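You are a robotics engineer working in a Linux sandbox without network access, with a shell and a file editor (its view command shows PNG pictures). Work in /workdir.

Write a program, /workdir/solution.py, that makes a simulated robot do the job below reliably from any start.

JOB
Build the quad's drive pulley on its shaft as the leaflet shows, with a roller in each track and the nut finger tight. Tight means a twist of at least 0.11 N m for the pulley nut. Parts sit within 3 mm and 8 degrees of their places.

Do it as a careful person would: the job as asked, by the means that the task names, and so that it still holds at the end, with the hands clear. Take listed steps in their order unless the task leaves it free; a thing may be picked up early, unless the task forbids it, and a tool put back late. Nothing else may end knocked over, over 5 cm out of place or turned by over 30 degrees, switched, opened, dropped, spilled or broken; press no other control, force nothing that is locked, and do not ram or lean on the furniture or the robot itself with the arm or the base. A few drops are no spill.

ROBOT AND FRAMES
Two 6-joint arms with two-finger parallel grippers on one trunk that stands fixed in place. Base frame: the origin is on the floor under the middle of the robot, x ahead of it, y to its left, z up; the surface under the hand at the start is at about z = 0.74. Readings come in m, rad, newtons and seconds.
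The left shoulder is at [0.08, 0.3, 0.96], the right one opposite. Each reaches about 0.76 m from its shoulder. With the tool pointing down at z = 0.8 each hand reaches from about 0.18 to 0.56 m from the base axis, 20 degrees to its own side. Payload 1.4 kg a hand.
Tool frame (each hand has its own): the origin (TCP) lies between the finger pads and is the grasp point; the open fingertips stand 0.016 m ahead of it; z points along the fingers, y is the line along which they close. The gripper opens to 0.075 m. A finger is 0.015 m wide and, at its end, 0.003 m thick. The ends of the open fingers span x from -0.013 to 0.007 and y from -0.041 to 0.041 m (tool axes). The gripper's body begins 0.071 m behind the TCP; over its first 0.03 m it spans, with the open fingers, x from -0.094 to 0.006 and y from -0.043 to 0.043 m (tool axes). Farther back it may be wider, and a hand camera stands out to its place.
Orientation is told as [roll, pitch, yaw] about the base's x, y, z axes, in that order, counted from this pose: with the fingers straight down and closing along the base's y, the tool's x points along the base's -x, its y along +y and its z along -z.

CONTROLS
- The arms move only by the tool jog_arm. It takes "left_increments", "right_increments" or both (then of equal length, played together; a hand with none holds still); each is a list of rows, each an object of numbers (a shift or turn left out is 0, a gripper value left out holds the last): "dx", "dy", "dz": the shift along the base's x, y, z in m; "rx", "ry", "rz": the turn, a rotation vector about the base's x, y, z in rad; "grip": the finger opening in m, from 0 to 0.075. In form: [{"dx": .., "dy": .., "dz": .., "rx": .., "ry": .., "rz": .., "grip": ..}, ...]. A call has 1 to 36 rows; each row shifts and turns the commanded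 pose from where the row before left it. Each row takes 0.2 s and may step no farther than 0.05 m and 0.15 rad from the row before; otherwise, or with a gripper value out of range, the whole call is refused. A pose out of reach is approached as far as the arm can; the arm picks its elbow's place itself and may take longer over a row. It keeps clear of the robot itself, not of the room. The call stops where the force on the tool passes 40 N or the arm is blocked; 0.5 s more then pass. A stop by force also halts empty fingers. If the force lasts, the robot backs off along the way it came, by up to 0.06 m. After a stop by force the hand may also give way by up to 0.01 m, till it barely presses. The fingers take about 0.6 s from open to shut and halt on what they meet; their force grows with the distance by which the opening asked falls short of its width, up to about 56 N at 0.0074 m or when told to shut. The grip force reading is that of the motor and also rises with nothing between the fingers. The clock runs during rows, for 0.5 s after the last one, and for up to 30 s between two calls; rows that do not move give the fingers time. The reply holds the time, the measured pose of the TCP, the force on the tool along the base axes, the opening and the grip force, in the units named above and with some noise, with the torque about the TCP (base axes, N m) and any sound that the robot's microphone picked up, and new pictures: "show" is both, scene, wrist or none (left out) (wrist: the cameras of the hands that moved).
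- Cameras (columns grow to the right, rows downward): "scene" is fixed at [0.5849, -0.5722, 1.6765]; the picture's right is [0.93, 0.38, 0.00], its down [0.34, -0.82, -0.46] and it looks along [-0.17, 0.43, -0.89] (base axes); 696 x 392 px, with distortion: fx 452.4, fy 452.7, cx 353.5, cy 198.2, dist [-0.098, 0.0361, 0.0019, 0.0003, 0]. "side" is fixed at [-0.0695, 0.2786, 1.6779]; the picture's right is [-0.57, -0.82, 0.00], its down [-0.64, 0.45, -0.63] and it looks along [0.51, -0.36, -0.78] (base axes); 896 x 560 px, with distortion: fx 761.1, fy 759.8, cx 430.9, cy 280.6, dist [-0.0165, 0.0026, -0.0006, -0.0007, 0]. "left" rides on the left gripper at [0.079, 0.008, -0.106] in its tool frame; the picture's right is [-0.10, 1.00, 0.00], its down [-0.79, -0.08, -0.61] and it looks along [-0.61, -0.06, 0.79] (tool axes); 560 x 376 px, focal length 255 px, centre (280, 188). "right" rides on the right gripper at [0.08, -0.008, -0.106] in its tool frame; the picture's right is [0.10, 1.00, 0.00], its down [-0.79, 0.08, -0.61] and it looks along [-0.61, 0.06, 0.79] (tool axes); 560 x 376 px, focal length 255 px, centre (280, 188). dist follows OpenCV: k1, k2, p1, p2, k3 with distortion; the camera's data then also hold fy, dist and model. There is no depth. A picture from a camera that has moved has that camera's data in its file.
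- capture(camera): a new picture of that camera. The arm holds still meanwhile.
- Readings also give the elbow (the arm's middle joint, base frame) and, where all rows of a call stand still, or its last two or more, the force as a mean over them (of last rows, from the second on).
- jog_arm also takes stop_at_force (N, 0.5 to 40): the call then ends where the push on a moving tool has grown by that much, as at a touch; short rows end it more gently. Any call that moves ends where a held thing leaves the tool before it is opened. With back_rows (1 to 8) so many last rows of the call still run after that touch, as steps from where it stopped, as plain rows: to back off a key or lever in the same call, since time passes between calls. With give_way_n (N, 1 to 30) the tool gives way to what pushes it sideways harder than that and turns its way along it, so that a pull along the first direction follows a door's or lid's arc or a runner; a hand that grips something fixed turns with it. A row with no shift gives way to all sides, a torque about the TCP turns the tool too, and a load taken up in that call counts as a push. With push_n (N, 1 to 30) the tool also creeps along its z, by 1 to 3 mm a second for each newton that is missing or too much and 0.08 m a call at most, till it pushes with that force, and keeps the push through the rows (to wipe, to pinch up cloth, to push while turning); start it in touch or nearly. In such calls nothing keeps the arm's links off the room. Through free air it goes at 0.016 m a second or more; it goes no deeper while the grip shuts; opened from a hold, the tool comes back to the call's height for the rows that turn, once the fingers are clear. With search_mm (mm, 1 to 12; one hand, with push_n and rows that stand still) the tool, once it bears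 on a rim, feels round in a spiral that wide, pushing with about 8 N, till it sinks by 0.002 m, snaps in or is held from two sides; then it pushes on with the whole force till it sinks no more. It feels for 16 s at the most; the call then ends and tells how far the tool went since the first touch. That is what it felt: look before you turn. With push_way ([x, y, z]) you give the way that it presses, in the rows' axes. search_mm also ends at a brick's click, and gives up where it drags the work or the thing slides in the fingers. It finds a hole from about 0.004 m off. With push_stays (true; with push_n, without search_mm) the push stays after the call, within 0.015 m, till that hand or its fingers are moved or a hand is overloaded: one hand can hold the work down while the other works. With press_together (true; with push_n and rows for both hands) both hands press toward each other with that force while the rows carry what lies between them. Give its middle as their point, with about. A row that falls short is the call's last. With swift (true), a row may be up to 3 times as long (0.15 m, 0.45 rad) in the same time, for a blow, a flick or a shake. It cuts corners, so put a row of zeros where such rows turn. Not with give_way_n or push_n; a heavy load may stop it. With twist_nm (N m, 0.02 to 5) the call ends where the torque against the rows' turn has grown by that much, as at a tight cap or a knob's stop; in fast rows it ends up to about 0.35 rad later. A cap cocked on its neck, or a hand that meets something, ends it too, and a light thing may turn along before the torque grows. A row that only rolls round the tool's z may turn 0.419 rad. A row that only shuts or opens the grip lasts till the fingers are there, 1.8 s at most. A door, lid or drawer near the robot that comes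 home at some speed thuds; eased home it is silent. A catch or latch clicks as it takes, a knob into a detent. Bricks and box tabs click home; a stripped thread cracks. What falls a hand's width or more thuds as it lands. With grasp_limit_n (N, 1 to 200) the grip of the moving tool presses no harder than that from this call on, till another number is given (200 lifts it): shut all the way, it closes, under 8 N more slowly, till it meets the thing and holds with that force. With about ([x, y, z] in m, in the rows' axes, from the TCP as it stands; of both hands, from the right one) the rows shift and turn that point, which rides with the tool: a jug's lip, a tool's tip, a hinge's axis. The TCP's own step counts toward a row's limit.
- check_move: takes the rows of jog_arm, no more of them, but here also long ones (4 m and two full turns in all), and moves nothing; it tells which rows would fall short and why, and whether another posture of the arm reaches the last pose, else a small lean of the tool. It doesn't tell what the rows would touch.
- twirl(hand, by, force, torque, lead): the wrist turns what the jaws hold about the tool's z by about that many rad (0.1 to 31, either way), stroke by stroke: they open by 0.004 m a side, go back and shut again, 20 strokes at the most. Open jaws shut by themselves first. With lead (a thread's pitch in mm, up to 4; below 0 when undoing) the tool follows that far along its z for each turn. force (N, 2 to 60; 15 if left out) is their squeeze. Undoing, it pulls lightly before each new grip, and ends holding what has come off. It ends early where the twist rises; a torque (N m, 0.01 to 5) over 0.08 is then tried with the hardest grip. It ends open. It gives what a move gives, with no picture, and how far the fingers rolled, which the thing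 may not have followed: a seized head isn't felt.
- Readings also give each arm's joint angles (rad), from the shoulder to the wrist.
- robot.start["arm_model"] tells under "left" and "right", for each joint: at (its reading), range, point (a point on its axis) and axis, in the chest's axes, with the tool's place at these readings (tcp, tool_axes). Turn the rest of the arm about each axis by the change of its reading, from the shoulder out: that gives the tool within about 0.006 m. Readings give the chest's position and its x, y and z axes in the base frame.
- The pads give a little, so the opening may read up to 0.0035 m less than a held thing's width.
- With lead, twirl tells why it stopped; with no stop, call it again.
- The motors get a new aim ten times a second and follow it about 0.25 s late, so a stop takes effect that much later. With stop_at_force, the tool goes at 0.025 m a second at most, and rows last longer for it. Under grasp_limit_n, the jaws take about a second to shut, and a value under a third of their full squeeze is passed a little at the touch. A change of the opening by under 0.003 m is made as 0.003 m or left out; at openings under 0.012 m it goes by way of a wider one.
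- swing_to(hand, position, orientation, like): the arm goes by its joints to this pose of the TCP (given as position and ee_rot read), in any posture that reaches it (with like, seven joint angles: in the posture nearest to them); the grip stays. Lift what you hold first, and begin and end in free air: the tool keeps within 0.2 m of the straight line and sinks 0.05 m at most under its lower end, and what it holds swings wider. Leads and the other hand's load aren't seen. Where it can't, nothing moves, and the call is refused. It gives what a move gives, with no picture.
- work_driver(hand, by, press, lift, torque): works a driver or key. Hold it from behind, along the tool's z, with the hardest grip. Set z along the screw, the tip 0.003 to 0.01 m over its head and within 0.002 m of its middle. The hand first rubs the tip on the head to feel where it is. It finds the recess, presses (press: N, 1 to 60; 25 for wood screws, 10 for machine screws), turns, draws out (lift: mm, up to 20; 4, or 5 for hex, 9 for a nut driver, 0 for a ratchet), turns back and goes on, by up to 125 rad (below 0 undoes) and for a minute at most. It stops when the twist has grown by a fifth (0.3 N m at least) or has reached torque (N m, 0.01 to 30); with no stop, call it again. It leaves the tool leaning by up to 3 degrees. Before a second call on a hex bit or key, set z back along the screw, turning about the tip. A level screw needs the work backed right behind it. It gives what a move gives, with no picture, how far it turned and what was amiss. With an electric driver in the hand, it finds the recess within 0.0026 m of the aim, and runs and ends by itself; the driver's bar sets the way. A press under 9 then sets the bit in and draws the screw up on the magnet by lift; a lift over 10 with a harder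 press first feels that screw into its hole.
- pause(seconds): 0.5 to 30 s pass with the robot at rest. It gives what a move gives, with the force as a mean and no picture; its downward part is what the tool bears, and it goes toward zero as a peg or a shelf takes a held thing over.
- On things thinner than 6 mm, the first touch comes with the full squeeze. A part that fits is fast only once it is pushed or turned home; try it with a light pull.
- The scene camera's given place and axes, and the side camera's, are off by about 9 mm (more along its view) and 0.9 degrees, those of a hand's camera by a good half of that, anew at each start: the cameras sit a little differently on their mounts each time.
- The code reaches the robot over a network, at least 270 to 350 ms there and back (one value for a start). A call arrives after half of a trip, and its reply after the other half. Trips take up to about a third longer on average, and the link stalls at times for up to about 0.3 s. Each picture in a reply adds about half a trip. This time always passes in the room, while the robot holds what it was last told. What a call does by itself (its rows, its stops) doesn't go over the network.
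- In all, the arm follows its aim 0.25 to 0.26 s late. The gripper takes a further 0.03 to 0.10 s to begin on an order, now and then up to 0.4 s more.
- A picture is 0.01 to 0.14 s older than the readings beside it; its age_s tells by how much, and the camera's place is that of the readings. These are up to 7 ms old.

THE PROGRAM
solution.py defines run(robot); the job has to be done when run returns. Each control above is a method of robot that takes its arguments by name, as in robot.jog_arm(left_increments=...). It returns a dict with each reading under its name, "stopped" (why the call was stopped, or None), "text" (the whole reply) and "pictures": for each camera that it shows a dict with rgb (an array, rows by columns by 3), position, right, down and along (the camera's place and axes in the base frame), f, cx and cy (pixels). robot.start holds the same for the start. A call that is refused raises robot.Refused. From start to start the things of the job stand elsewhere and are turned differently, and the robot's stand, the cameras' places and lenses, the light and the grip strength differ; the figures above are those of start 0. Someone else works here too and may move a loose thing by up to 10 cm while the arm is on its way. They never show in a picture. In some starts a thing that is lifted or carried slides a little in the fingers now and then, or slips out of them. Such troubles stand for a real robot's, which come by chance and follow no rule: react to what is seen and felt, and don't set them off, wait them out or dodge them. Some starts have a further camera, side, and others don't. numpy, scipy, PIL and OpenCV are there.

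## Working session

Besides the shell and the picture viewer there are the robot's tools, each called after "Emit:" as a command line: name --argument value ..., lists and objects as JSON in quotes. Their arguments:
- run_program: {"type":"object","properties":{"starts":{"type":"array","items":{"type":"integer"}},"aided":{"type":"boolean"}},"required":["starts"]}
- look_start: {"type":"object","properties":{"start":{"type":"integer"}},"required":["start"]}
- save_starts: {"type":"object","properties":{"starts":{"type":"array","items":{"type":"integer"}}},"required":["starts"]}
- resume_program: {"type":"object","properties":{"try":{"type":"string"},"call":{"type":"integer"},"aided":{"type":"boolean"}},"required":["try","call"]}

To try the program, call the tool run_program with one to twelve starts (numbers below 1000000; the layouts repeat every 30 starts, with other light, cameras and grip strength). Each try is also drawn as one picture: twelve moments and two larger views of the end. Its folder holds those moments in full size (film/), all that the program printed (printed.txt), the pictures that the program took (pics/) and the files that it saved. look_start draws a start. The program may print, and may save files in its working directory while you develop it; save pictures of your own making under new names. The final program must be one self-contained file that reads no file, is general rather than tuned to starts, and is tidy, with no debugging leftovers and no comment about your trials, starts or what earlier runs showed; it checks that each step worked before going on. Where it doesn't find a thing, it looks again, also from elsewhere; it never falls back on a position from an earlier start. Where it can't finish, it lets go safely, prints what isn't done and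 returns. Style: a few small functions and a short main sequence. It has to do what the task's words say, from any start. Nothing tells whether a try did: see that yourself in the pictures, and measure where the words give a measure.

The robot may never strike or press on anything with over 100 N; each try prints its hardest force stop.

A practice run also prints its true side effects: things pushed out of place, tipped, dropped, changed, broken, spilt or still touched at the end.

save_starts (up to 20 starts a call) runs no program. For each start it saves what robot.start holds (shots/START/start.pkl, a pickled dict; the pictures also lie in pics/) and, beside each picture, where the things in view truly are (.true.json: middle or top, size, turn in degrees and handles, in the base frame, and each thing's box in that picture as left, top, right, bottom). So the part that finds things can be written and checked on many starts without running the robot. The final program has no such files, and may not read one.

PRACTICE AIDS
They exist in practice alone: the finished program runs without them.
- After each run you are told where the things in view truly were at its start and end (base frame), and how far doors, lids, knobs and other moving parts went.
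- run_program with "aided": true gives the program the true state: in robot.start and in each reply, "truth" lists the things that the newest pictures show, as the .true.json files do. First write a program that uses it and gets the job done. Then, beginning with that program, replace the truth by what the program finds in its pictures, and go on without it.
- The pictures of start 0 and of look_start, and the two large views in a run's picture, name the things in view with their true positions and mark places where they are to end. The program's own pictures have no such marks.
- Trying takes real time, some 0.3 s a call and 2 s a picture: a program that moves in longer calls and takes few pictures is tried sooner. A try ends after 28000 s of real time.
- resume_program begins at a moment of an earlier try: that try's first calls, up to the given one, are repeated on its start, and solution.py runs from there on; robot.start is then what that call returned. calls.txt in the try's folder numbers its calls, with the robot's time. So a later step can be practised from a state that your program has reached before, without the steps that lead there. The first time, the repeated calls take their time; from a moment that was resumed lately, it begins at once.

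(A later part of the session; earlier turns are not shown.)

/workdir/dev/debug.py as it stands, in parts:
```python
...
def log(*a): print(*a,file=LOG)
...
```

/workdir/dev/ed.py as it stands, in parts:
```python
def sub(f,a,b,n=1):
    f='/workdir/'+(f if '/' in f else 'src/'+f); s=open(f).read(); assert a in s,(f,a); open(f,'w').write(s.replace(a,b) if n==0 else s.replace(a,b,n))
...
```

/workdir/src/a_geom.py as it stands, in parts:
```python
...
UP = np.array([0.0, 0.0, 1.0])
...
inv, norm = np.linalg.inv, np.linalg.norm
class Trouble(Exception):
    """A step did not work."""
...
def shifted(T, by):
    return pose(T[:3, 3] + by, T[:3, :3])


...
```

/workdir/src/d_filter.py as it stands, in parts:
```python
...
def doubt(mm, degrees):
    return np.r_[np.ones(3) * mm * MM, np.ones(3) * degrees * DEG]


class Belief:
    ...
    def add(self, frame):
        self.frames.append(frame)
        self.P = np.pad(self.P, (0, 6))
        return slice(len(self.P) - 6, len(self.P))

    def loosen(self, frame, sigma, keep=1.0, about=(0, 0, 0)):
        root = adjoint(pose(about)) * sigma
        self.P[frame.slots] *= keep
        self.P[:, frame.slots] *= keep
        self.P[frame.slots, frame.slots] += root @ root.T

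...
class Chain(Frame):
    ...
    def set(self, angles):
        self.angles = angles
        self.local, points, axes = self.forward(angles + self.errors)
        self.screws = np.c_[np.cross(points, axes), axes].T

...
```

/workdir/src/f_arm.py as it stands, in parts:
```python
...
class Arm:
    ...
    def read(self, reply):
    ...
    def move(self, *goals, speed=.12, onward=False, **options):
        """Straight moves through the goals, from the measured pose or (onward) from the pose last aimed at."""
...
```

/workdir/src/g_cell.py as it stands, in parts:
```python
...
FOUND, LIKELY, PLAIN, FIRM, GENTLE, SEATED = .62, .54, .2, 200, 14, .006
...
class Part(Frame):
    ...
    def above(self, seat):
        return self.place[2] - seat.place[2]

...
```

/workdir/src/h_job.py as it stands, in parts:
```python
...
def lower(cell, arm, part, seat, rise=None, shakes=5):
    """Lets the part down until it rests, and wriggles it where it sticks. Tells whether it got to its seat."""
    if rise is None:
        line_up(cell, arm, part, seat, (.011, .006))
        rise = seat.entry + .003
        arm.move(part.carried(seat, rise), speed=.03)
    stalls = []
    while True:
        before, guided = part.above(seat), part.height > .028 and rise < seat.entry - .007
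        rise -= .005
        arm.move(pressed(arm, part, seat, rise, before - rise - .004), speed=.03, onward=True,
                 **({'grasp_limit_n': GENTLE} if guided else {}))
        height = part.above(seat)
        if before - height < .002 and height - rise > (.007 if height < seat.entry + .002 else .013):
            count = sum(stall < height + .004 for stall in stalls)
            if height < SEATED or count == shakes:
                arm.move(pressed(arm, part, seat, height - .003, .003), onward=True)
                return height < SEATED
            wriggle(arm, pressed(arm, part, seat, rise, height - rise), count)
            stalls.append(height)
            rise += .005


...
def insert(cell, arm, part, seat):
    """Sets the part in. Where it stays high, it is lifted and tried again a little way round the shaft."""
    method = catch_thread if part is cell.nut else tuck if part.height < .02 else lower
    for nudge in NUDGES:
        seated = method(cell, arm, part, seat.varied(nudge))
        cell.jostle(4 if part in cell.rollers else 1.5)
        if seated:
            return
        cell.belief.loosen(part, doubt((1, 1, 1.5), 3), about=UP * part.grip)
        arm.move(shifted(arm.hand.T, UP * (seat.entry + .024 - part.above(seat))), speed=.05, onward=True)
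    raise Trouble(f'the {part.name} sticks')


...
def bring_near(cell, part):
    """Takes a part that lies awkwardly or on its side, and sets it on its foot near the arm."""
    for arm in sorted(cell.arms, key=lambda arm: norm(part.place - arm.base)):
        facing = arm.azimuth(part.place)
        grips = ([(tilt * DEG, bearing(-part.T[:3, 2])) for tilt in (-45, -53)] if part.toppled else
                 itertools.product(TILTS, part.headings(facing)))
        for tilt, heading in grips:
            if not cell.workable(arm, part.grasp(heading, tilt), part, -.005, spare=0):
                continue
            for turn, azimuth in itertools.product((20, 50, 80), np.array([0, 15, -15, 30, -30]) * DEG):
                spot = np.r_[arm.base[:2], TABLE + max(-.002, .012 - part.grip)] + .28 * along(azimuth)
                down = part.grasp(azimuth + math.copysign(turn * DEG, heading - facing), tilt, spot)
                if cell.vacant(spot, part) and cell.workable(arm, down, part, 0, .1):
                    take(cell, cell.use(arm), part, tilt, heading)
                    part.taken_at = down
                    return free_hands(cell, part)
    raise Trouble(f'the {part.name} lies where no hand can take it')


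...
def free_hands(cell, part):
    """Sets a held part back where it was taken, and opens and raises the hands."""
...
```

```bash
cd /workdir && dev/lc 047_start78 'TROUBLE-INJECT' 1,36; for s in 40 44; do dev/lc 047_start$s 'TROUBLE-INJECT sle' 1,22 | grep -v travel; done
```

```text
TROUBLE-INJECT sleeve 0.47 [463.2 186.3 893.6]
94 l bring/travel d[0 0 0] L[0.4 2.5 7.0] Fz-1 g28.9/0 slee[-19.5 128.3 154.8] 0.4  heard: thud
TROUBLE test drop bring/travel
95 l build/free_hands d[0 0 0] L[1.7 2.0 7.6] Fz0 g40.9/0 slee[-17.9 127.7 155.3] 0.5 
96 l build/free_hands d[-0.5 0.1 30.0] L[1.5 -0.7 -4.0] Fz-2 g40.9/0 
97 l inspect/travel d[-18.9 4.6 -66.8] L[1.9 0.7 5.7] Fz1 g40.9/0 
98 l inspect/travel d[-1.5 -0.9 -31.4] L[0.3 -0.9 0.9] Fz1 g40.9/0 
MOVED pulley sleeve [399.0 175.0 752.0] tilt 90 from [469.0 287.0 760.0]
100 l inspect/travel d[-0.4 0.1 25.0] L[-2.3 0.4 -4.9] Fz-2 g40.9/0 
101 l inspect/travel d[107.6 90.7 5.8]rz13 L[-0.4 -3.6 2.0] Fz-3 g40.9/0 
102 l inspect/travel d[0.9 3.6 -27.6] L[0.4 1.3 1.6] Fz2 g40.9/0 
  v26 c103 build/inspect: sle 0.18 [587.4 243.9 746.1] l0.0 err[188.4 68.9 14.1] t90
104 l inspect/travel d[-0.5 0 26.7] L[1.6 1.5 2.7] Fz-2 g40.9/0 
105 l inspect/travel d[-39.4 -73.3 37.2]rz25 L[-0.7 -1.3 -5.2] Fz-4 g40.9/0 
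  v27 c106 build/inspect: sle 0.27 [580.5 257.5 750.7] l93.5 err[183.0 102.4 -2.5] t90
PLAN sleeve [580.5 257.5 750.7] none
TROUBLE the sleeve lies where no hand can take it build/bring_near
107 l inspect/travel d[49.2 50.6 -35.0]rz-27 L[-0.2 0 8.6] Fz-2 g40.9/0 
108 l inspect/travel d[0.6 0 -34.2] L[1.9 -0.2 0.9] Fz2 g40.9/0 
  v28 c109 build/inspect: sle 0.19 [598.4 230.9 749.4] l89.9 err[190.1 73.6 -2.6] t90
110 l inspect/travel d[-0.5 0 25.9] L[0.8 1.1 1.5] Fz-0 g40.9/0 
111 l inspect/travel d[-44.5 -18.5 42.0] L[-0.7 0.4 -0.8] Fz3 g40.9/0 
  v29 c112 build/inspect: sha 0.39[483.6 57.6] | sle 0.22 [601.3 229.2 753.5] l78.8 err[188.8 68.4 5.3] t90
PLAN sleeve [601.3 229.2 753.5] none
TROUBLE the sleeve lies where no hand can take it build/bring_near
113 l inspect/travel d[4.0 -2.2 -8.5] L[-1.6 0.8 -3.0] Fz3 g40.9/0 
  v30 c114 build/inspect: sha 0.39[483.3 57.5] | sle 0.21 [606.1 225.0 755.2] l81.8 err[192.5 63.4 6.0] t90
PLAN sleeve [606.1 225.0 755.2] none
TROUBLE the sleeve lies where no hand can take it build/bring_near
115 l inspect/travel d[6.7 -4.1 3.9] L[-0.6 1.5 2.2] Fz-0 g40.9/0 
  v31 c116 build/inspect: sha 0.41[483.2 57.3] | sle 0.22 [606.2 225.9 754.4] l81.3 err[192.3 64.0 5.4] t90
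PLAN sleeve [606.2 225.9 754.4] none
TROUBLE the sleeve lies where no hand can take it build/bring_near
TROUBLE the sleeve could not be fitted build/build
117 r  d[0 0 0] L[-2.9 -1.9 0.2] Fz-0 g75.0/0 
118 l  d[0 0 0] L[-0.6 1.4 2.2] Fz-1 g40.9/0 
TROUBLE-INJECT sleeve -0.05 [281.1 278.7 874.5]
92 l build/free_hands d[0 0 0] L[1.7 0.1 -0.4] Fz-1 g41.0/0 slee[-201.8 275.5 135.0] 0.9 
93 l build/free_hands d[-0.4 0 30.0] L[1.1 0.1 0.3] Fz-2 g41.0/0 
MOVED pulley sleeve [266.0 287.0 752.0] tilt 90 from [304.0 275.0 760.0]
  v26 c96 build/inspect: sha 0.27[483.8 1.9] | sle 0.22 [266.1 282.8 750.2] l84.3 err[-18.3 3.3 0.2] t90
PLAN sleeve [266.1 282.8 750.2] none
TROUBLE the sleeve lies where no hand can take it build/bring_near
97 l build/free_hands d[0 0 0] L[-0.9 -0.4 -0.7] Fz-1 g53.0/0 
98 l build/free_hands d[-0.4 0.1 29.9] L[0.2 0.2 -0.8] Fz-1 g53.0/0 
  v27 c100 build/inspect: sha 0.22[483.8 1.9] | sle 0.24 [265.4 283.8 753.4] l84.6 err[-19.2 3.7 3.2] t90
PLAN sleeve [265.4 283.8 753.4] none
TROUBLE the sleeve lies where no hand can take it build/bring_near
101 l build/free_hands d[0 0 0] L[1.3 -1.0 1.8] Fz-1 g65.0/0 
102 l build/free_hands d[-0.4 0 29.9] L[-1.3 0.2 -2.2] Fz-2 g65.0/0 
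  v28 c104 build/inspect: sha 0.16[483.8 1.8] | sle(NO) 0.06 [255.3 280.1 752.0] l90.0 err[-26.0 6.0 0] t90
TROUBLE-INJECT sleeve 0.09 [664.9 -122.3 899.6]
96 r build/free_hands d[0 0 0] L[2.4 -0.1 12.3] Fz-0 g41.0/0 slee[124.5 -16.9 160.4] 0.9 
97 r build/free_hands d[-0.2 -0.1 30.1] L[0.3 1.7 5.2] Fz-4 g41.0/0 
MOVED pulley sleeve [685.0 -90.0 752.0] tilt 90 from [682.0 -117.0 760.0]
  v26 c100 build/inspect: sha 0.37[541.0 -105.5] | sle 0.20 [693.2 -77.1 748.7] l90.2 err[-1.8 -4.4 -3.4] t90
PLAN sleeve [693.2 -77.1 748.7] none
TROUBLE the sleeve lies where no hand can take it build/bring_near
101 r build/free_hands d[0 0 0] L[-1.8 -0.5 -5.0] Fz-0 g53.0/0 
102 r build/free_hands d[-0.3 -0.1 30.0] L[-1.4 -1.2 2.3] Fz-3 g53.0/0 
  v27 c104 build/inspect: sle 0.20 [690.6 -76.1 749.6] l89.3 err[-3.7 -3.8 -2.2] t90
PLAN sleeve [690.6 -76.1 749.6] none
TROUBLE the sleeve lies where no hand can take it build/bring_near
  v28 c106 build/inspect: sle 0.16 [699.9 -73.2 756.0] l85.2 err[4.2 -0.1 5.7] t90
  v29 c108 build/inspect: sle 0.31 [690.8 -76.7 749.4] l90.2 err[-4.0 -4.2 -2.7] t90
PLAN sleeve [690.8 -76.7 749.4] none
```

```bash
cd /workdir && cat > tmp/e1.py <<'EOF'
from ed import *
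sub('src/h_job.py',"""                return height < SEATED
""","""                return height < (2 * SEATED if guided else SEATED)
""")
sub('src/h_job.py',"""        cell.belief.loosen(part, doubt((1, 1, 1.5), 3), about=UP * part.grip)
        arm.move(shifted(arm.hand.T, UP * (seat.entry + .024 - part.above(seat))), speed=.05, onward=True)
""","""        cell.belief.loosen(part, doubt((1, 1, 1.5), 3), about=UP * part.grip)
        cell.belief.loosen(arm.hand, doubt(2, .4))
        arm.move(shifted(arm.hand.T, UP * (seat.entry + .024 - part.above(seat))), speed=.05, onward=True)
""")
sub('src/h_job.py',"""                    return free_hands(cell, part)
    raise Trouble(f'the {part.name} lies where""","""                    return free_hands(cell, part)
    part.known = False
    raise Trouble(f'the {part.name} lies where""")
EOF
cat dev/ed.py | head -20; PYTHONPATH=dev python tmp/e1.py; grep -n "2 \* SEATED\|doubt(2, .4)" src/h_job.py; dev/mk
```

```text
def sub(f,a,b,n=1):
    f='/workdir/'+(f if '/' in f else 'src/'+f); s=open(f).read(); assert a in s,(f,a); open(f,'w').write(s.replace(a,b) if n==0 else s.replace(a,b,n))
def between(f,a,b,new):
    f='/workdir/'+(f if '/' in f else 'src/'+f); s=open(f).read(); i=s.index(a); j=s.index(b,i) if b else len(s); open(f,'w').write(s[:i]+new+s[j:])
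104:                return height < (2 * SEATED if guided else SEATED)
151:        cell.belief.loosen(arm.hand, doubt(2, .4))
1411 solution.py
```

Emit:
run_program --starts '[108,112,100,106,92,93,99,102,110,111,114,95]' --aided true

```text
start 108: the program ran to its end; ended at 1359 s after 770 calls; force stops 0; side effects: none; picture: runs/048_start108/film.png
truly, at the start (base frame, m): finned sheave middle [0.376, 0.176, 0.755], turned 18.0 degrees; pulley sleeve middle [0.469, 0.287, 0.76], turned 40.0 degrees; sliding sheave middle [0.637, 0.262, 0.759], turned -83.0 degrees; roller weight middle [0.455, -0.081, 0.757], turned 0.0 degrees; roller weight middle [0.455, -0.125, 0.757], turned 0.0 degrees; roller weight middle [0.455, -0.169, 0.757], turned 0.0 degrees; roller weight middle [0.499, -0.081, 0.757], turned 0.0 degrees; roller weight middle [0.499, -0.125, 0.757], turned 0.0 degrees; roller weight middle [0.499, -0.169, 0.757], turned 0.0 degrees; ramp plate middle [0.622, 0.05, 0.752], turned 171.0 degrees; pulley washer middle [0.468, -0.247, 0.758], turned -90.0 degrees; pulley nut middle [0.468, -0.303, 0.761], turned -90.0 degrees
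truly, at the end (base frame, m): finned sheave middle [0.498, 0.05, 0.777], turned 12.0 degrees; pulley sleeve middle [0.498, 0.049, 0.812], turned -20.0 degrees; sliding sheave middle [0.498, 0.049, 0.811], turned -16.0 degrees; roller weight middle [0.474, 0.057, 0.815], turned 163.0 degrees; roller weight middle [0.492, 0.075, 0.815], turned -76.0 degrees; roller weight middle [0.479, 0.031, 0.815], turned 44.0 degrees; roller weight middle [0.517, 0.067, 0.815], turned 44.0 degrees; roller weight middle [0.504, 0.024, 0.815], turned 106.0 degrees; roller weight middle [0.524, 0.042, 0.815], turned -16.0 degrees; ramp plate middle [0.499, 0.049, 0.83], turned -136.0 degrees; pulley washer middle [0.498, 0.051, 0.845], turned -54.0 degrees; pulley nut middle [0.498, 0.05, 0.852], turned -15.0 degrees
Starting over, since the sliding sheave has been moved.
The pulley is built and its nut is tight.

start 112: the program ran to its end; ended at 427 s after 220 calls; force stops 0; side effects: none; picture: runs/048_start112/film.png
truly, at the start (base frame, m): finned sheave middle [0.39, 0.091, 0.755], turned 177.0 degrees; pulley sleeve middle [0.545, 0.126, 0.76], turned -116.0 degrees; sliding sheave middle [0.676, 0.032, 0.759], turned 73.0 degrees; roller weight middle [0.505, -0.181, 0.757], turned 0.0 degrees; roller weight middle [0.505, -0.225, 0.757], turned 0.0 degrees; roller weight middle [0.505, -0.269, 0.757], turned 0.0 degrees; roller weight middle [0.549, -0.181, 0.757], turned 0.0 degrees; roller weight middle [0.549, -0.225, 0.757], turned 0.0 degrees; roller weight middle [0.549, -0.269, 0.757], turned 0.0 degrees; ramp plate middle [0.363, -0.049, 0.752], turned 166.0 degrees; pulley washer middle [0.518, -0.347, 0.758], turned -90.0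 degrees; pulley nut middle [0.518, -0.403, 0.761], turned -90.0 degrees
truly, at the end (base frame, m): finned sheave middle [0.548, -0.05, 0.777], turned 180.0 degrees; pulley sleeve middle [0.548, -0.05, 0.812], turned -127.0 degrees; sliding sheave middle [0.719, -0.022, 0.759], turned 72.0 degrees; roller weight middle [0.505, -0.181, 0.757], turned 0.0 degrees; roller weight middle [0.505, -0.225, 0.757], turned 0.0 degrees; roller weight middle [0.505, -0.269, 0.757], turned 0.0 degrees; roller weight middle [0.549, -0.181, 0.757], turned 0.0 degrees; roller weight middle [0.549, -0.225, 0.757], turned 0.0 degrees; roller weight middle [0.549, -0.269, 0.757], turned 0.0 degrees; ramp plate middle [0.363, -0.049, 0.752], turned 166.0 degrees; pulley washer middle [0.518, -0.347, 0.758], turned -90.0 degrees; pulley nut middle [0.518, -0.403, 0.761], turned -90.0 degrees
Starting over, since the sliding sheave lies where no hand can take it.
Starting over, since the sliding sheave lies where no hand can take it.
Starting over, since the sliding sheave lies where no hand can take it.
Starting over, since the sliding sheave lies where no hand can take it.
Starting over, since the sliding sheave lies where no hand can take it.
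Stopped, since the sliding sheave could not be fitted. Not done: sliding sheave, roller, roller, roller, roller, roller, roller, ramp plate, washer, nut, tightening the nut

start 100: the program ran to its end; ended at 1304 s after 727 calls; force stops 0; side effects: none; picture: runs/048_start100/film.png
truly, at the start (base frame, m): finned sheave middle [0.632, 0.023, 0.755], turned -5.0 degrees; pulley sleeve middle [0.304, 0.275, 0.76], turned 99.0 degrees; sliding sheave middle [0.544, 0.31, 0.759], turned 171.0 degrees; roller weight middle [0.455, -0.131, 0.757], turned 0.0 degrees; roller weight middle [0.455, -0.175, 0.757], turned 0.0 degrees; roller weight middle [0.455, -0.219, 0.757], turned 0.0 degrees; roller weight middle [0.499, -0.131, 0.757], turned 0.0 degrees; roller weight middle [0.499, -0.175, 0.757], turned 0.0 degrees; roller weight middle [0.499, -0.219, 0.757], turned 0.0 degrees; ramp plate middle [0.653, -0.269, 0.752], turned -130.0 degrees; pulley washer middle [0.468, -0.297, 0.758], turned -90.0 degrees; pulley nut middle [0.47, -0.353, 0.761], turned -91.0 degrees
truly, at the end (base frame, m): finned sheave middle [0.498, 0.0, 0.777], turned -8.0 degrees; pulley sleeve middle [0.498, 0.0, 0.812], turned 150.0 degrees; sliding sheave middle [0.499, -0.001, 0.811], turned 25.0 degrees; roller weight middle [0.523, 0.01, 0.815], turned -155.0 degrees; roller weight middle [0.496, -0.027, 0.815], turned -95.0 degrees; roller weight middle [0.475, -0.012, 0.815], turned -155.0 degrees; roller weight middle [0.52, -0.016, 0.815], turned -35.0 degrees; roller weight middle [0.501, 0.025, 0.815], turned 85.0 degrees; roller weight middle [0.478, 0.014, 0.815], turned 145.0 degrees; ramp plate middle [0.499, 0.0, 0.83], turned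 -95.0 degrees; pulley washer middle [0.498, 0.001, 0.845], turned -60.0 degrees; pulley nut middle [0.498, 0.0, 0.852], turned -30.0 degrees
The pulley is built and its nut is tight.

start 106: the program ran to its end; ended at 1373 s after 859 calls; force stops 0; side effects: none; picture: runs/048_start106/film.png
truly, at the start (base frame, m): finned sheave middle [0.37, 0.206, 0.755], turned 146.0 degrees; pulley sleeve middle [0.609, 0.33, 0.76], turned -104.0 degrees; sliding sheave middle [0.56, 0.175, 0.759], turned 175.0 degrees; roller weight middle [0.455, -0.131, 0.757], turned 0.0 degrees; roller weight middle [0.455, -0.175, 0.757], turned 0.0 degrees; roller weight middle [0.455, -0.219, 0.757], turned 0.0 degrees; roller weight middle [0.499, -0.131, 0.757], turned 0.0 degrees; roller weight middle [0.499, -0.175, 0.757], turned 0.0 degrees; roller weight middle [0.499, -0.219, 0.757], turned 0.0 degrees; ramp plate middle [0.703, -0.051, 0.752], turned -63.0 degrees; pulley washer middle [0.468, -0.297, 0.758], turned -90.0 degrees; pulley nut middle [0.468, -0.353, 0.761], turned -90.0 degrees
truly, at the end (base frame, m): finned sheave middle [0.498, 0.0, 0.777], turned 132.0 degrees; pulley sleeve middle [0.499, 0.0, 0.812], turned -167.0 degrees; sliding sheave middle [0.498, 0.0, 0.811], turned -91.0 degrees; roller weight middle [0.476, 0.013, 0.815], turned 150.0 degrees; roller weight middle [0.476, -0.013, 0.815], turned -151.0 degrees; roller weight middle [0.521, 0.013, 0.815], turned 29.0 degrees; roller weight middle [0.499, 0.027, 0.815], turned 90.0 degrees; roller weight middle [0.521, -0.013, 0.815], turned -31.0 degrees; roller weight middle [0.498, -0.025, 0.815], turned -90.0 degrees; ramp plate middle [0.499, 0.0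, 0.83], turned -91.0 degrees; pulley washer middle [0.498, 0.0, 0.845], turned -31.0 degrees; pulley nut middle [0.498, 0.0, 0.852], turned -30.0 degrees
Starting over, since the sliding sheave has slipped out.
The pulley is built and its nut is tight.

start 92: the program ran to its end; ended at 1422 s after 883 calls; force stops 0; side effects: none; picture: runs/048_start92/film.png
truly, at the start (base frame, m): finned sheave middle [0.639, -0.136, 0.755], turned -179.0 degrees; pulley sleeve middle [0.497, 0.347, 0.76], turned 107.0 degrees; sliding sheave middle [0.554, 0.189, 0.759], turned 57.0 degrees; roller weight middle [0.455, -0.131, 0.757], turned 0.0 degrees; roller weight middle [0.455, -0.175, 0.757], turned 0.0 degrees; roller weight middle [0.455, -0.219, 0.757], turned 0.0 degrees; roller weight middle [0.499, -0.131, 0.757], turned 0.0 degrees; roller weight middle [0.499, -0.175, 0.757], turned 0.0 degrees; roller weight middle [0.499, -0.219, 0.757], turned 0.0 degrees; ramp plate middle [0.33, 0.007, 0.752], turned 114.0 degrees; pulley washer middle [0.468, -0.297, 0.758], turned -90.0 degrees; pulley nut middle [0.463, -0.335, 0.757], turned -90.0 degrees
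truly, at the end (base frame, m): finned sheave middle [0.498, 0.0, 0.777], turned -164.0 degrees; pulley sleeve middle [0.498, 0.0, 0.812], turned 42.0 degrees; sliding sheave middle [0.498, 0.0, 0.811], turned 150.0 degrees; roller weight middle [0.499, 0.027, 0.815], turned -89.0 degrees; roller weight middle [0.521, 0.012, 0.815], turned 30.0 degrees; roller weight middle [0.476, -0.014, 0.815], turned -150.0 degrees; roller weight middle [0.499, -0.026, 0.815], turned 90.0 degrees; ramp plate middle [0.498, 0.0, 0.83], turned 150.0 degrees; pulley washer middle [0.499, 0.0, 0.845], turned -59.0 degrees; pulley nut middle [0.498, 0.0, 0.852], turned 31.0 degrees
The pulley is built and its nut is tight.

start 93: the program ran to its end; ended at 1239 s after 733 calls; force stops 0; side effects: none; picture: runs/048_start93/film.png
truly, at the start (base frame, m): finned sheave middle [0.415, 0.244, 0.755], turned -78.0 degrees; pulley sleeve middle [0.528, 0.213, 0.76], turned -10.0 degrees; sliding sheave middle [0.629, 0.261, 0.759], turned 177.0 degrees; roller weight middle [0.455, -0.081, 0.757], turned 0.0 degrees; roller weight middle [0.455, -0.125, 0.757], turned 0.0 degrees; roller weight middle [0.455, -0.169, 0.757], turned 0.0 degrees; roller weight middle [0.499, -0.081, 0.757], turned 0.0 degrees; roller weight middle [0.499, -0.125, 0.757], turned 0.0 degrees; roller weight middle [0.499, -0.169, 0.757], turned 0.0 degrees; ramp plate middle [0.356, -0.016, 0.752], turned 157.0 degrees; pulley washer middle [0.468, -0.247, 0.758], turned -90.0 degrees; pulley nut middle [0.474, -0.286, 0.757], turned -87.0 degrees
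truly, at the end (base frame, m): finned sheave middle [0.499, 0.05, 0.777], turned -100.0 degrees; pulley sleeve middle [0.498, 0.05, 0.812], turned 4.0 degrees; sliding sheave middle [0.499, 0.049, 0.811], turned 3.0 degrees; roller weight middle [0.485, 0.071, 0.815], turned 123.0 degrees; roller weight middle [0.487, 0.025, 0.815], turned 62.0 degrees; roller weight middle [0.472, 0.047, 0.815], turned -177.0 degrees; roller weight middle [0.525, 0.05, 0.815], turned 3.0 degrees; roller weight middle [0.513, 0.027, 0.815], turned -57.0 degrees; roller weight middle [0.511, 0.072, 0.815], turned 63.0 degrees; ramp plate middle [0.498, 0.05, 0.83], turned 123.0 degrees; pulley washer middle [0.499, 0.05, 0.845], turned -7.0 degrees; pulley nut middle [0.498, 0.05, 0.852], turned -90.0 degrees
The pulley is built and its nut is tight.

start 99: the program ran to its end; ended at 1324 s after 773 calls; force stops 0; side effects: none; picture: runs/048_start99/film.png
truly, at the start (base frame, m): finned sheave middle [0.531, 0.203, 0.755], turned -110.0 degrees; pulley sleeve middle [0.473, 0.388, 0.76], turned 88.0 degrees; sliding sheave middle [0.638, 0.054, 0.759], turned 5.0 degrees; roller weight middle [0.455, -0.131, 0.757], turned 0.0 degrees; roller weight middle [0.455, -0.175, 0.757], turned 0.0 degrees; roller weight middle [0.455, -0.219, 0.757], turned 0.0 degrees; roller weight middle [0.499, -0.131, 0.757], turned 0.0 degrees; roller weight middle [0.499, -0.175, 0.757], turned 0.0 degrees; roller weight middle [0.499, -0.219, 0.757], turned 0.0 degrees; ramp plate middle [0.628, -0.134, 0.752], turned -102.0 degrees; pulley washer middle [0.468, -0.297, 0.758], turned -90.0 degrees; pulley nut middle [0.467, -0.337, 0.757], turned -88.0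 degrees
truly, at the end (base frame, m): finned sheave middle [0.498, 0.0, 0.777], turned -127.0 degrees; pulley sleeve middle [0.498, 0.0, 0.812], turned 8.0 degrees; sliding sheave middle [0.497, 0.0, 0.811], turned 100.0 degrees; roller weight middle [0.501, -0.026, 0.815], turned -80.0 degrees; roller weight middle [0.494, 0.025, 0.815], turned 100.0 degrees; roller weight middle [0.478, -0.016, 0.815], turned -141.0 degrees; roller weight middle [0.517, 0.017, 0.815], turned 40.0 degrees; roller weight middle [0.522, -0.01, 0.815], turned -20.0 degrees; roller weight middle [0.474, 0.009, 0.815], turned 159.0 degrees; ramp plate middle [0.498, 0.0, 0.83], turned -140.0 degrees; pulley washer middle [0.498, 0.001, 0.845], turned -30.0 degrees; pulley nut middle [0.498, 0.0, 0.852], turned -90.0 degrees
The pulley is built and its nut is tight.

start 102: the program ran to its end; ended at 1312 s after 758 calls; force stops 0; side effects: none; picture: runs/048_start102/film.png
truly, at the start (base frame, m): finned sheave middle [0.456, 0.228, 0.755], turned -45.0 degrees; pulley sleeve middle [0.413, 0.383, 0.76], turned 54.0 degrees; sliding sheave middle [0.31, 0.041, 0.759], turned -91.0 degrees; roller weight middle [0.455, -0.081, 0.757], turned 0.0 degrees; roller weight middle [0.455, -0.125, 0.757], turned 0.0 degrees; roller weight middle [0.455, -0.169, 0.757], turned 0.0 degrees; roller weight middle [0.499, -0.081, 0.757], turned 0.0 degrees; roller weight middle [0.499, -0.125, 0.757], turned 0.0 degrees; roller weight middle [0.499, -0.169, 0.757], turned 0.0 degrees; ramp plate middle [0.658, 0.162, 0.752], turned 150.0 degrees; pulley washer middle [0.468, -0.247, 0.758], turned -90.0 degrees; pulley nut middle [0.47, -0.288, 0.757],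 turned -96.0 degrees
truly, at the end (base frame, m): finned sheave middle [0.498, 0.05, 0.777], turned -64.0 degrees; pulley sleeve middle [0.498, 0.05, 0.812], turned -6.0 degrees; sliding sheave middle [0.498, 0.05, 0.811], turned 39.0 degrees; roller weight middle [0.519, 0.066, 0.815], turned 39.0 degrees; roller weight middle [0.473, 0.059, 0.815], turned -21.0 degrees; roller weight middle [0.478, 0.033, 0.815], turned -142.0 degrees; roller weight middle [0.502, 0.024, 0.815], turned -81.0 degrees; roller weight middle [0.494, 0.076, 0.815], turned 99.0 degrees; roller weight middle [0.523, 0.04, 0.815], turned -21.0 degrees; ramp plate middle [0.498, 0.049, 0.83], turned 159.0 degrees; pulley washer middle [0.499, 0.05, 0.845], turned -22.0 degrees; pulley nut middle [0.498, 0.05, 0.852], turned -75.0 degrees
The pulley is built and its nut is tight.

start 110: the program ran to its end; ended at 1517 s after 924 calls; force stops 0; side effects: none; picture: runs/048_start110/film.png
truly, at the start (base frame, m): finned sheave middle [0.374, 0.155, 0.755], turned -116.0 degrees; pulley sleeve middle [0.545, 0.179, 0.76], turned -122.0 degrees; sliding sheave middle [0.491, 0.406, 0.759], turned -146.0 degrees; roller weight middle [0.505, -0.081, 0.757], turned 0.0 degrees; roller weight middle [0.505, -0.125, 0.757], turned 0.0 degrees; roller weight middle [0.505, -0.169, 0.757], turned 0.0 degrees; roller weight middle [0.549, -0.081, 0.757], turned 0.0 degrees; roller weight middle [0.549, -0.125, 0.757], turned 0.0 degrees; roller weight middle [0.549, -0.169, 0.757], turned 0.0 degrees; ramp plate middle [0.397, -0.002, 0.752], turned -12.0 degrees; pulley washer middle [0.518, -0.247, 0.758], turned -90.0 degrees; pulley nut middle [0.519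, -0.287, 0.757], turned -102.0 degrees
truly, at the end (base frame, m): finned sheave middle [0.548, 0.05, 0.777], turned -121.0 degrees; pulley sleeve middle [0.548, 0.05, 0.812], turned 101.0 degrees; sliding sheave middle [0.548, 0.049, 0.811], turned -82.0 degrees; roller weight middle [0.524, 0.059, 0.815], turned 158.0 degrees; roller weight middle [0.544, 0.076, 0.815], turned 98.0 degrees; roller weight middle [0.528, 0.033, 0.815], turned -142.0 degrees; roller weight middle [0.573, 0.039, 0.815], turned -22.0 degrees; roller weight middle [0.569, 0.065, 0.815], turned 38.0 degrees; roller weight middle [0.551, 0.022, 0.815], turned -82.0 degrees; ramp plate middle [0.548, 0.05, 0.83], turned 38.0 degrees; pulley washer middle [0.548, 0.05, 0.845], turned -97.0 degrees; pulley nut middle [0.548, 0.05, 0.852], turned -88.0 degrees
Starting over, since the sleeve has been moved.
The pulley is built and its nut is tight.

start 111: the program ran to its end; ended at 1273 s after 735 calls; force stops 0; side effects: none; picture: runs/048_start111/film.png
truly, at the start (base frame, m): finned sheave middle [0.346, 0.099, 0.755], turned -63.0 degrees; pulley sleeve middle [0.342, 0.263, 0.76], turned -167.0 degrees; sliding sheave middle [0.602, 0.294, 0.759], turned -177.0 degrees; roller weight middle [0.455, -0.081, 0.757], turned 0.0 degrees; roller weight middle [0.455, -0.125, 0.757], turned 0.0 degrees; roller weight middle [0.455, -0.169, 0.757], turned 0.0 degrees; roller weight middle [0.499, -0.081, 0.757], turned 0.0 degrees; roller weight middle [0.499, -0.125, 0.757], turned 0.0 degrees; roller weight middle [0.499, -0.169, 0.757], turned 0.0 degrees; ramp plate middle [0.629, 0.065, 0.752], turned -150.0 degrees; pulley washer middle [0.468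, -0.247, 0.758], turned -90.0 degrees; pulley nut middle [0.468, -0.286, 0.757], turned -92.0 degrees
truly, at the end (base frame, m): finned sheave middle [0.499, 0.05, 0.777], turned -58.0 degrees; pulley sleeve middle [0.498, 0.049, 0.812], turned -142.0 degrees; sliding sheave middle [0.498, 0.049, 0.811], turned -14.0 degrees; roller weight middle [0.473, 0.056, 0.815], turned -14.0 degrees; roller weight middle [0.524, 0.042, 0.815], turned -14.0 degrees; roller weight middle [0.48, 0.031, 0.815], turned -134.0 degrees; roller weight middle [0.505, 0.024, 0.815], turned -73.0 degrees; roller weight middle [0.516, 0.068, 0.815], turned 46.0 degrees; roller weight middle [0.491, 0.075, 0.815], turned -74.0 degrees; ramp plate middle [0.498, 0.049, 0.83], turned -134.0 degrees; pulley washer middle [0.498, 0.05, 0.845], turned -68.0 degrees; pulley nut middle [0.498, 0.05, 0.852], turned -74.0 degrees
The pulley is built and its nut is tight.

start 114: the program ran to its end; ended at 1349 s after 771 calls; force stops 0; side effects: none; picture: runs/048_start114/film.png
truly, at the start (base frame, m): finned sheave middle [0.491, 0.257, 0.755], turned -94.0 degrees; pulley sleeve middle [0.397, 0.066, 0.76], turned 150.0 degrees; sliding sheave middle [0.461, 0.404, 0.759], turned -84.0 degrees; roller weight middle [0.455, -0.031, 0.757], turned 0.0 degrees; roller weight middle [0.455, -0.075, 0.757], turned 0.0 degrees; roller weight middle [0.455, -0.119, 0.757], turned 0.0 degrees; roller weight middle [0.499, -0.031, 0.757], turned 0.0 degrees; roller weight middle [0.499, -0.075, 0.757], turned 0.0 degrees; roller weight middle [0.499, -0.119, 0.757], turned 0.0 degrees; ramp plate middle [0.603, -0.143, 0.752], turned 74.0 degrees; pulley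 washer middle [0.468, -0.197, 0.758], turned -90.0 degrees; pulley nut middle [0.46, -0.235, 0.756], turned -93.0 degrees
truly, at the end (base frame, m): finned sheave middle [0.498, 0.1, 0.777], turned -119.0 degrees; pulley sleeve middle [0.498, 0.1, 0.812], turned 89.0 degrees; sliding sheave middle [0.498, 0.1, 0.811], turned -19.0 degrees; roller weight middle [0.519, 0.117, 0.815], turned 41.0 degrees; roller weight middle [0.523, 0.092, 0.815], turned -19.0 degrees; roller weight middle [0.493, 0.126, 0.815], turned 101.0 degrees; roller weight middle [0.503, 0.074, 0.815], turned -79.0 degrees; ramp plate middle [0.497, 0.1, 0.83], turned 101.0 degrees; pulley washer middle [0.498, 0.099, 0.845], turned -58.0 degrees; pulley nut middle [0.498, 0.1, 0.852], turned -75.0 degrees
The pulley is built and its nut is tight.

start 95: the program ran to its end; ended at 1460 s after 876 calls; force stops 0; side effects: none; picture: runs/048_start95/film.png
truly, at the start (base frame, m): finned sheave middle [0.397, 0.192, 0.755], turned 145.0 degrees; pulley sleeve middle [0.596, 0.209, 0.76], turned -164.0 degrees; sliding sheave middle [0.512, 0.361, 0.759], turned -3.0 degrees; roller weight middle [0.455, -0.131, 0.757], turned 0.0 degrees; roller weight middle [0.455, -0.175, 0.757], turned 0.0 degrees; roller weight middle [0.455, -0.219, 0.757], turned 0.0 degrees; roller weight middle [0.499, -0.131, 0.757], turned 0.0 degrees; roller weight middle [0.499, -0.175, 0.757], turned 0.0 degrees; roller weight middle [0.499, -0.219, 0.757], turned 0.0 degrees; ramp plate middle [0.671, -0.167, 0.752], turned 134.0 degrees; pulley washer middle [0.468, -0.297, 0.758], turned -90.0 degrees; pulley nut middle [0.468, -0.353, 0.761], turned -90.0 degrees
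truly, at the end (base frame, m): finned sheave middle [0.498, 0.0, 0.777], turned 132.0 degrees; pulley sleeve middle [0.498, 0.0, 0.812], turned -148.0 degrees; sliding sheave middle [0.499, 0.0, 0.811], turned -151.0 degrees; roller weight middle [0.521, -0.013, 0.815], turned -31.0 degrees; roller weight middle [0.498, -0.027, 0.815], turned 89.0 degrees; roller weight middle [0.476, -0.012, 0.815], turned -151.0 degrees; roller weight middle [0.499, 0.026, 0.815], turned 89.0 degrees; roller weight middle [0.521, 0.012, 0.815], turned -151.0 degrees; roller weight middle [0.477, 0.013, 0.815], turned 149.0 degrees; ramp plate middle [0.498, 0.0, 0.83], turned -151.0 degrees; pulley washer middle [0.497, -0.001, 0.845], turned -54.0 degrees; pulley nut middle [0.498, 0.0, 0.852], turned -30.0 degrees
The pulley is built and its nut is tight.
```

```bash
cd /workdir && dev/sm '048_start*'; cat > tmp/mv.py <<'EOF'
import glob,re,numpy as np
rows=set()
for f in sorted(glob.glob('/workdir/runs/*/log.txt')):
    L=open(f).read().split('\n'); bad=False
    for l in L:
        if 'INJECT' in l or 'slipped' in l: bad=True
        m=re.match(r'MOVED (.*?) \[(.*?)\] tilt (\d+) from \[(.*?)\]',l)
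        if m and not bad and int(m[3])<5:
            p=np.array(m[2].split(),float);q=np.array(m[4].split(),float)
            d=lambda p:min(np.hypot(p[0]-80,p[1]-s*300) for s in(1,-1))
            if np.linalg.norm(p-q)>25: rows.add((round(d(p)),round(d(q)),round(np.linalg.norm(p-q)),m[1],tuple(p[:2].astype(int).tolist()),f.split('/')[-2].split('_')[1]))
for r in sorted(rows): print(*r)
EOF
python tmp/mv.py | tail -50
```

```text
start92 fin sle sli rol rol2 rol rol rol rol ram wasw1 nutw1 end
start93 fin sle sli rol rol rol rol rol rol2 ram was nutw1 end
start95 fin slew2 sli rol2 rol rol rol rol rol ramw1 wasw1 nutw1 end
start99 fin sle sli rol2 rol2 rol rol rol rol ram wasw1 nutw3 end
start100 fin sle sli rol rol2 rol rol rol rol2 ram wasw1 nutw1 end
start102 fin sle sli rol2 rol2 rol rol rol rol ram wasw2 nutw1 end
start106 fin sle sli rol rol rol rol rol rol ram wasw1 nutw1 end 
     [sli] TROUBLE the sliding sheave has slipped out bring/travel
start108 fin sle sli rol2 rol rol rol rol rol ramw2 was nutw1 end 
     [sli] MOVED sliding sheave [624.0 324.0 759.0] tilt 0 from [637.0 262.0 759.0] 
     [sli] TROUBLE the sliding sheave has been moved build/take
start110 finw1 sle sli rol2 rol2 rol2 rol rol rol ram was nutw1 end 
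     [sle] MOVED pulley sleeve [615.0 177.0 760.0] tilt 0 from [545.0 179.0 760.0] 
     [sle] TROUBLE the sleeve has been moved build/take
start111 fin sle sli rol rol2 rol rol rol rol ramw1 was nutw1 end
start112 fin sle sli end 
     [fin] MOVED sliding sheave [719.0 -22.0 759.0] tilt 0 from [676.0 32.0 759.0] 
     [sli] TROUBLE the sliding sheave lies where no hand can take it build/bring_near 
     [sli] TROUBLE the sliding sheave lies where no hand can take it build/bring_near 
     [sli] TROUBLE the sliding sheave lies where no hand can take it build/bring_near 
     [sli] TROUBLE the sliding sheave lies where no hand can take it build/bring_near 
     [sli] TROUBLE the sliding sheave lies where no hand can take it build/bring_near 
     [sli] TROUBLE the sliding sheave could not be fitted build
start114 fin sle sli rol2 rol2 rol2 rol rol rol ram wasw1 nutw1 end
221 324 116 pulley sleeve (301, 299) start30
223 391 195 pulley nut (298, -347) start34
225 400 176 pulley sleeve (305, 306) start38
304 332 96 pulley washer (371, -212) start38
307 352 48 pulley washer (375, -384) start30
314 390 79 pulley nut (392, -335) start38
319 393 75 pulley nut (396, -346) start31
327 371 47 pulley nut (378, -434) start30
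327 392 67 pulley nut (405, -335) start35
331 296 66 finned sheave (327, -80) start30
332 388 58 pulley washer (412, -299) start38
332 392 62 pulley nut (408, -351) start35
335 265 75 pulley sleeve (415, 282) start51
340 388 51 pulley washer (420, -299) start35
342 305 95 finned sheave (422, 285) start76
344 388 47 pulley washer (424, -298) start31
344 394 52 pulley nut (424, -282) start33
346 388 45 pulley washer (426, -300) start32
346 388 45 pulley washer (426, -297) start35
346 392 48 pulley washer (423, -251) start33
349 352 105 pulley washer (429, -293) start30
351 388 46 pulley washer (430, -277) start31
400 352 48 finned sheave (365, -19) start38
407 460 85 pulley sleeve (461, 156) start45
410 388 97 pulley washer (478, -201) start32
419 416 56 finned sheave (498, 332) start31
421 487 71 sliding sheave (495, 228) start32
443 392 54 pulley washer (520, -245) start33
447 415 62 finned sheave (489, 120) start44
452 456 71 pulley sleeve (532, 284) start33
466 375 97 roller weight (531, -181) start30
467 511 61 ramp plate (544, -355) start30
475 502 78 pulley sleeve (541, 413) start34
486 411 75 finned sheave (564, 257) start89
513 546 54 ramp plate (581, -192) start54
536 461 77 finned sheave (600, 169) start39
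545 558 63 sliding sheave (624, 324) start108
548 496 55 pulley sleeve (586, 90) start82
549 480 70 pulley sleeve (615, 177) start110
560 583 62 finned sheave (599, -89) start32
565 564 68 sliding sheave (641, 237) start49
568 496 80 pulley sleeve (624, 135) start52
575 593 87 sliding sheave (620, 102) start31
578 629 72 pulley sleeve (645, -179) start74
631 397 1042 roller weight (327, -881) start33
646 629 78 pulley sleeve (671, -40) start44
652 606 62 ramp plate (724, -198) start35
664 653 82 sliding sheave (694, -48) start82
697 653 69 sliding sheave (719, -22) start112
746 452 851 roller weight (806, 128) start35
```

```bash
cd /workdir && for s in 92 114; do grep 'let_go/behold' runs/048_start$s/log.txt | grep rol | sed -E 's/.*\| rol/rol/' | cut -c1-120; echo; done; dev/lc 048_start112 'SAVED sli' 1,24
```

```text
rol 0.70 [-21.3 -15.8 66.0] l0.1 y38.6 err[6.5 8.6 -0.0] t90 y-144.0
rol 0.70 [-25.7 8.2 66.3] l0.1 y-15.2 err[5.0 8.9 0.2] t90 y-21.0
rol 0.65 [-19.8 -16.7 66.2] l0.1 y41.2 err[5.9 9.1 0.1] t90 y-142.0
rol 0.65 [-19.8 -17.2 66.0] l0.0 y42.3 err[6.0 8.8 -0.1] t90 y-140.0
rol 0.64 [-20.1 -17.9 66.1] l0.1 y42.0 err[5.8 9.5 0.0] t90 y39.0
rol 0.62 [-21.9 -13.7 66.1] l0.0 y28.8 err[6.0 9.7 -0.0] t90 y-151.0

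rol 0.70 [-14.2 -21.6 66.7] l0.1 y56.5 err[1.5 9.0 0.7] t90 y-123.0
rol 0.74 [-25.6 -3.7 66.7] l0.1 y11.1 err[2.3 10.2 0.7] t90 y-175.0
rol 0.71 [-17.2 -19.8 66.7] l0.1 y47.5 err[1.6 9.3 0.7] t90 y-132.0
rol 0.73 [-18.4 -19.3 66.6] l0.1 y49.1 err[1.1 10.1 0.6] t90 y-136.0
rol 0.73 [-19.0 -17.3 66.5] l0.1 y37.8 err[0.4 10.2 0.5] t90 y-141.0
rol 0.69 [-18.9 -17.7 66.6] l0.1 y40.0 err[1.6 10.0 0.6] t90 y-139.0

SAVED sliding sheave 128
129 l inspect/travel d[66.7 109.4 -16.7]rz7 L[-4.2 0.7 3.0] Fz-2 g38.4/0 
  v31 c130 build/inspect: sha 0.29[541.1 -38.5] | sli 0.31 [712.0 -6.6 740.0] l0.1 y103.3 err[-7.1 15.5 0] t0 y72.0
PLAN sliding sheave [712.0 -6.6 740.0] none
TROUBLE the sliding sheave lies where no hand can take it build/bring_near
132 l park/travel d[-287.7 259.7 74.6]rz22 L[1.1 1.5 0.6] Fz0 g38.4/0 
133 r survey/travel d[45.1 147.3 -2.6]rz24 L[0.5 -1.0 3.1] Fz-4 g75.0/0 
  v32 c134 build/survey: sha 0.26[541.1 -38.7] | sle 0.24 [0 0.2 51.9] l0.0 err[-6.9 11.5 -0.1] t0
135 r survey/travel d[96.9 -22.3 -26.2]rz-25 L[-2.0 4.7 -0.9] Fz-3 g75.0/0 
  v33 c136 build/survey: sha 0.26[541.0 -38.8] | sle 0.35 [-0.1 0.3 51.9] l0.0 err[-7.1 11.5 -0.1] t0
137 r survey/travel d[44.6 44.3 -19.6]rz24 L[1.6 -2.5 -0.3] Fz2 g75.0/0 
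  v34 c138 build/survey: sha 0.26[541.0 -39.0] | sle 0.37 [-0.1 0.3 51.9] l0.1 err[-7.2 11.3 -0.1] t0
139 r survey/travel d[-3.9 -85.7 2.0]rz-24 L[-1.8 1.9 -2.4] Fz1 g75.0/0 
  v35 c140 build/survey: sha 0.25[541.3 -38.5] | sle 0.45 [-0.1 0.3 51.9] l0.1 err[-6.9 11.8 -0.2] t0
141 r park/travel d[-181.8 -87.4 45.6] L[-0.6 2.4 0.6] Fz0 g75.0/0 
142 l survey/travel d[32.3 -161.5 -4.1]rz-25 L[0.5 2.0 -0.4] Fz-0 g38.4/0 
  v36 c143 build/survey: sha 0.00[541.2 -38.6] | sle(NO) 0.00 [-0.1 0.3 51.9] l0.1 err[-6.9 11.7 -0.2] t0
144 l survey/travel d[101.3 17.6 -17.0]rz25 L[-0.4 -3.5 1.4] Fz-4 g38.4/0 
  v37 c145 build/survey: sha 0.23[541.2 -38.4] | sle 0.37 [-0.1 0.3 51.8] l0.1 err[-7.0 11.9 -0.2] t0
146 l survey/travel d[39.8 -47.5 -17.6]rz-24 L[1.0 4.7 -1.2] Fz-1 g38.4/0 
  v38 c147 build/survey: sha 0.24[541.3 -38.5] | sle 0.39 [-0.1 0.3 51.8] l0.1 err[-6.8 11.8 -0.2] t0
148 l survey/travel d[0.5 86.3 3.9]rz24 L[-1.0 -6.0 -0.2] Fz1 g38.4/0 
  v39 c149 build/survey: sha 0.21[541.1 -38.1] | sle 0.42 [-0.1 0.3 51.8] l0.1 err[-7.0 12.2 -0.2] t0
150 l park/travel d[-174.0 104.6 34.7] L[0.9 1.2 -0.8] Fz-2 g38.4/0 
```

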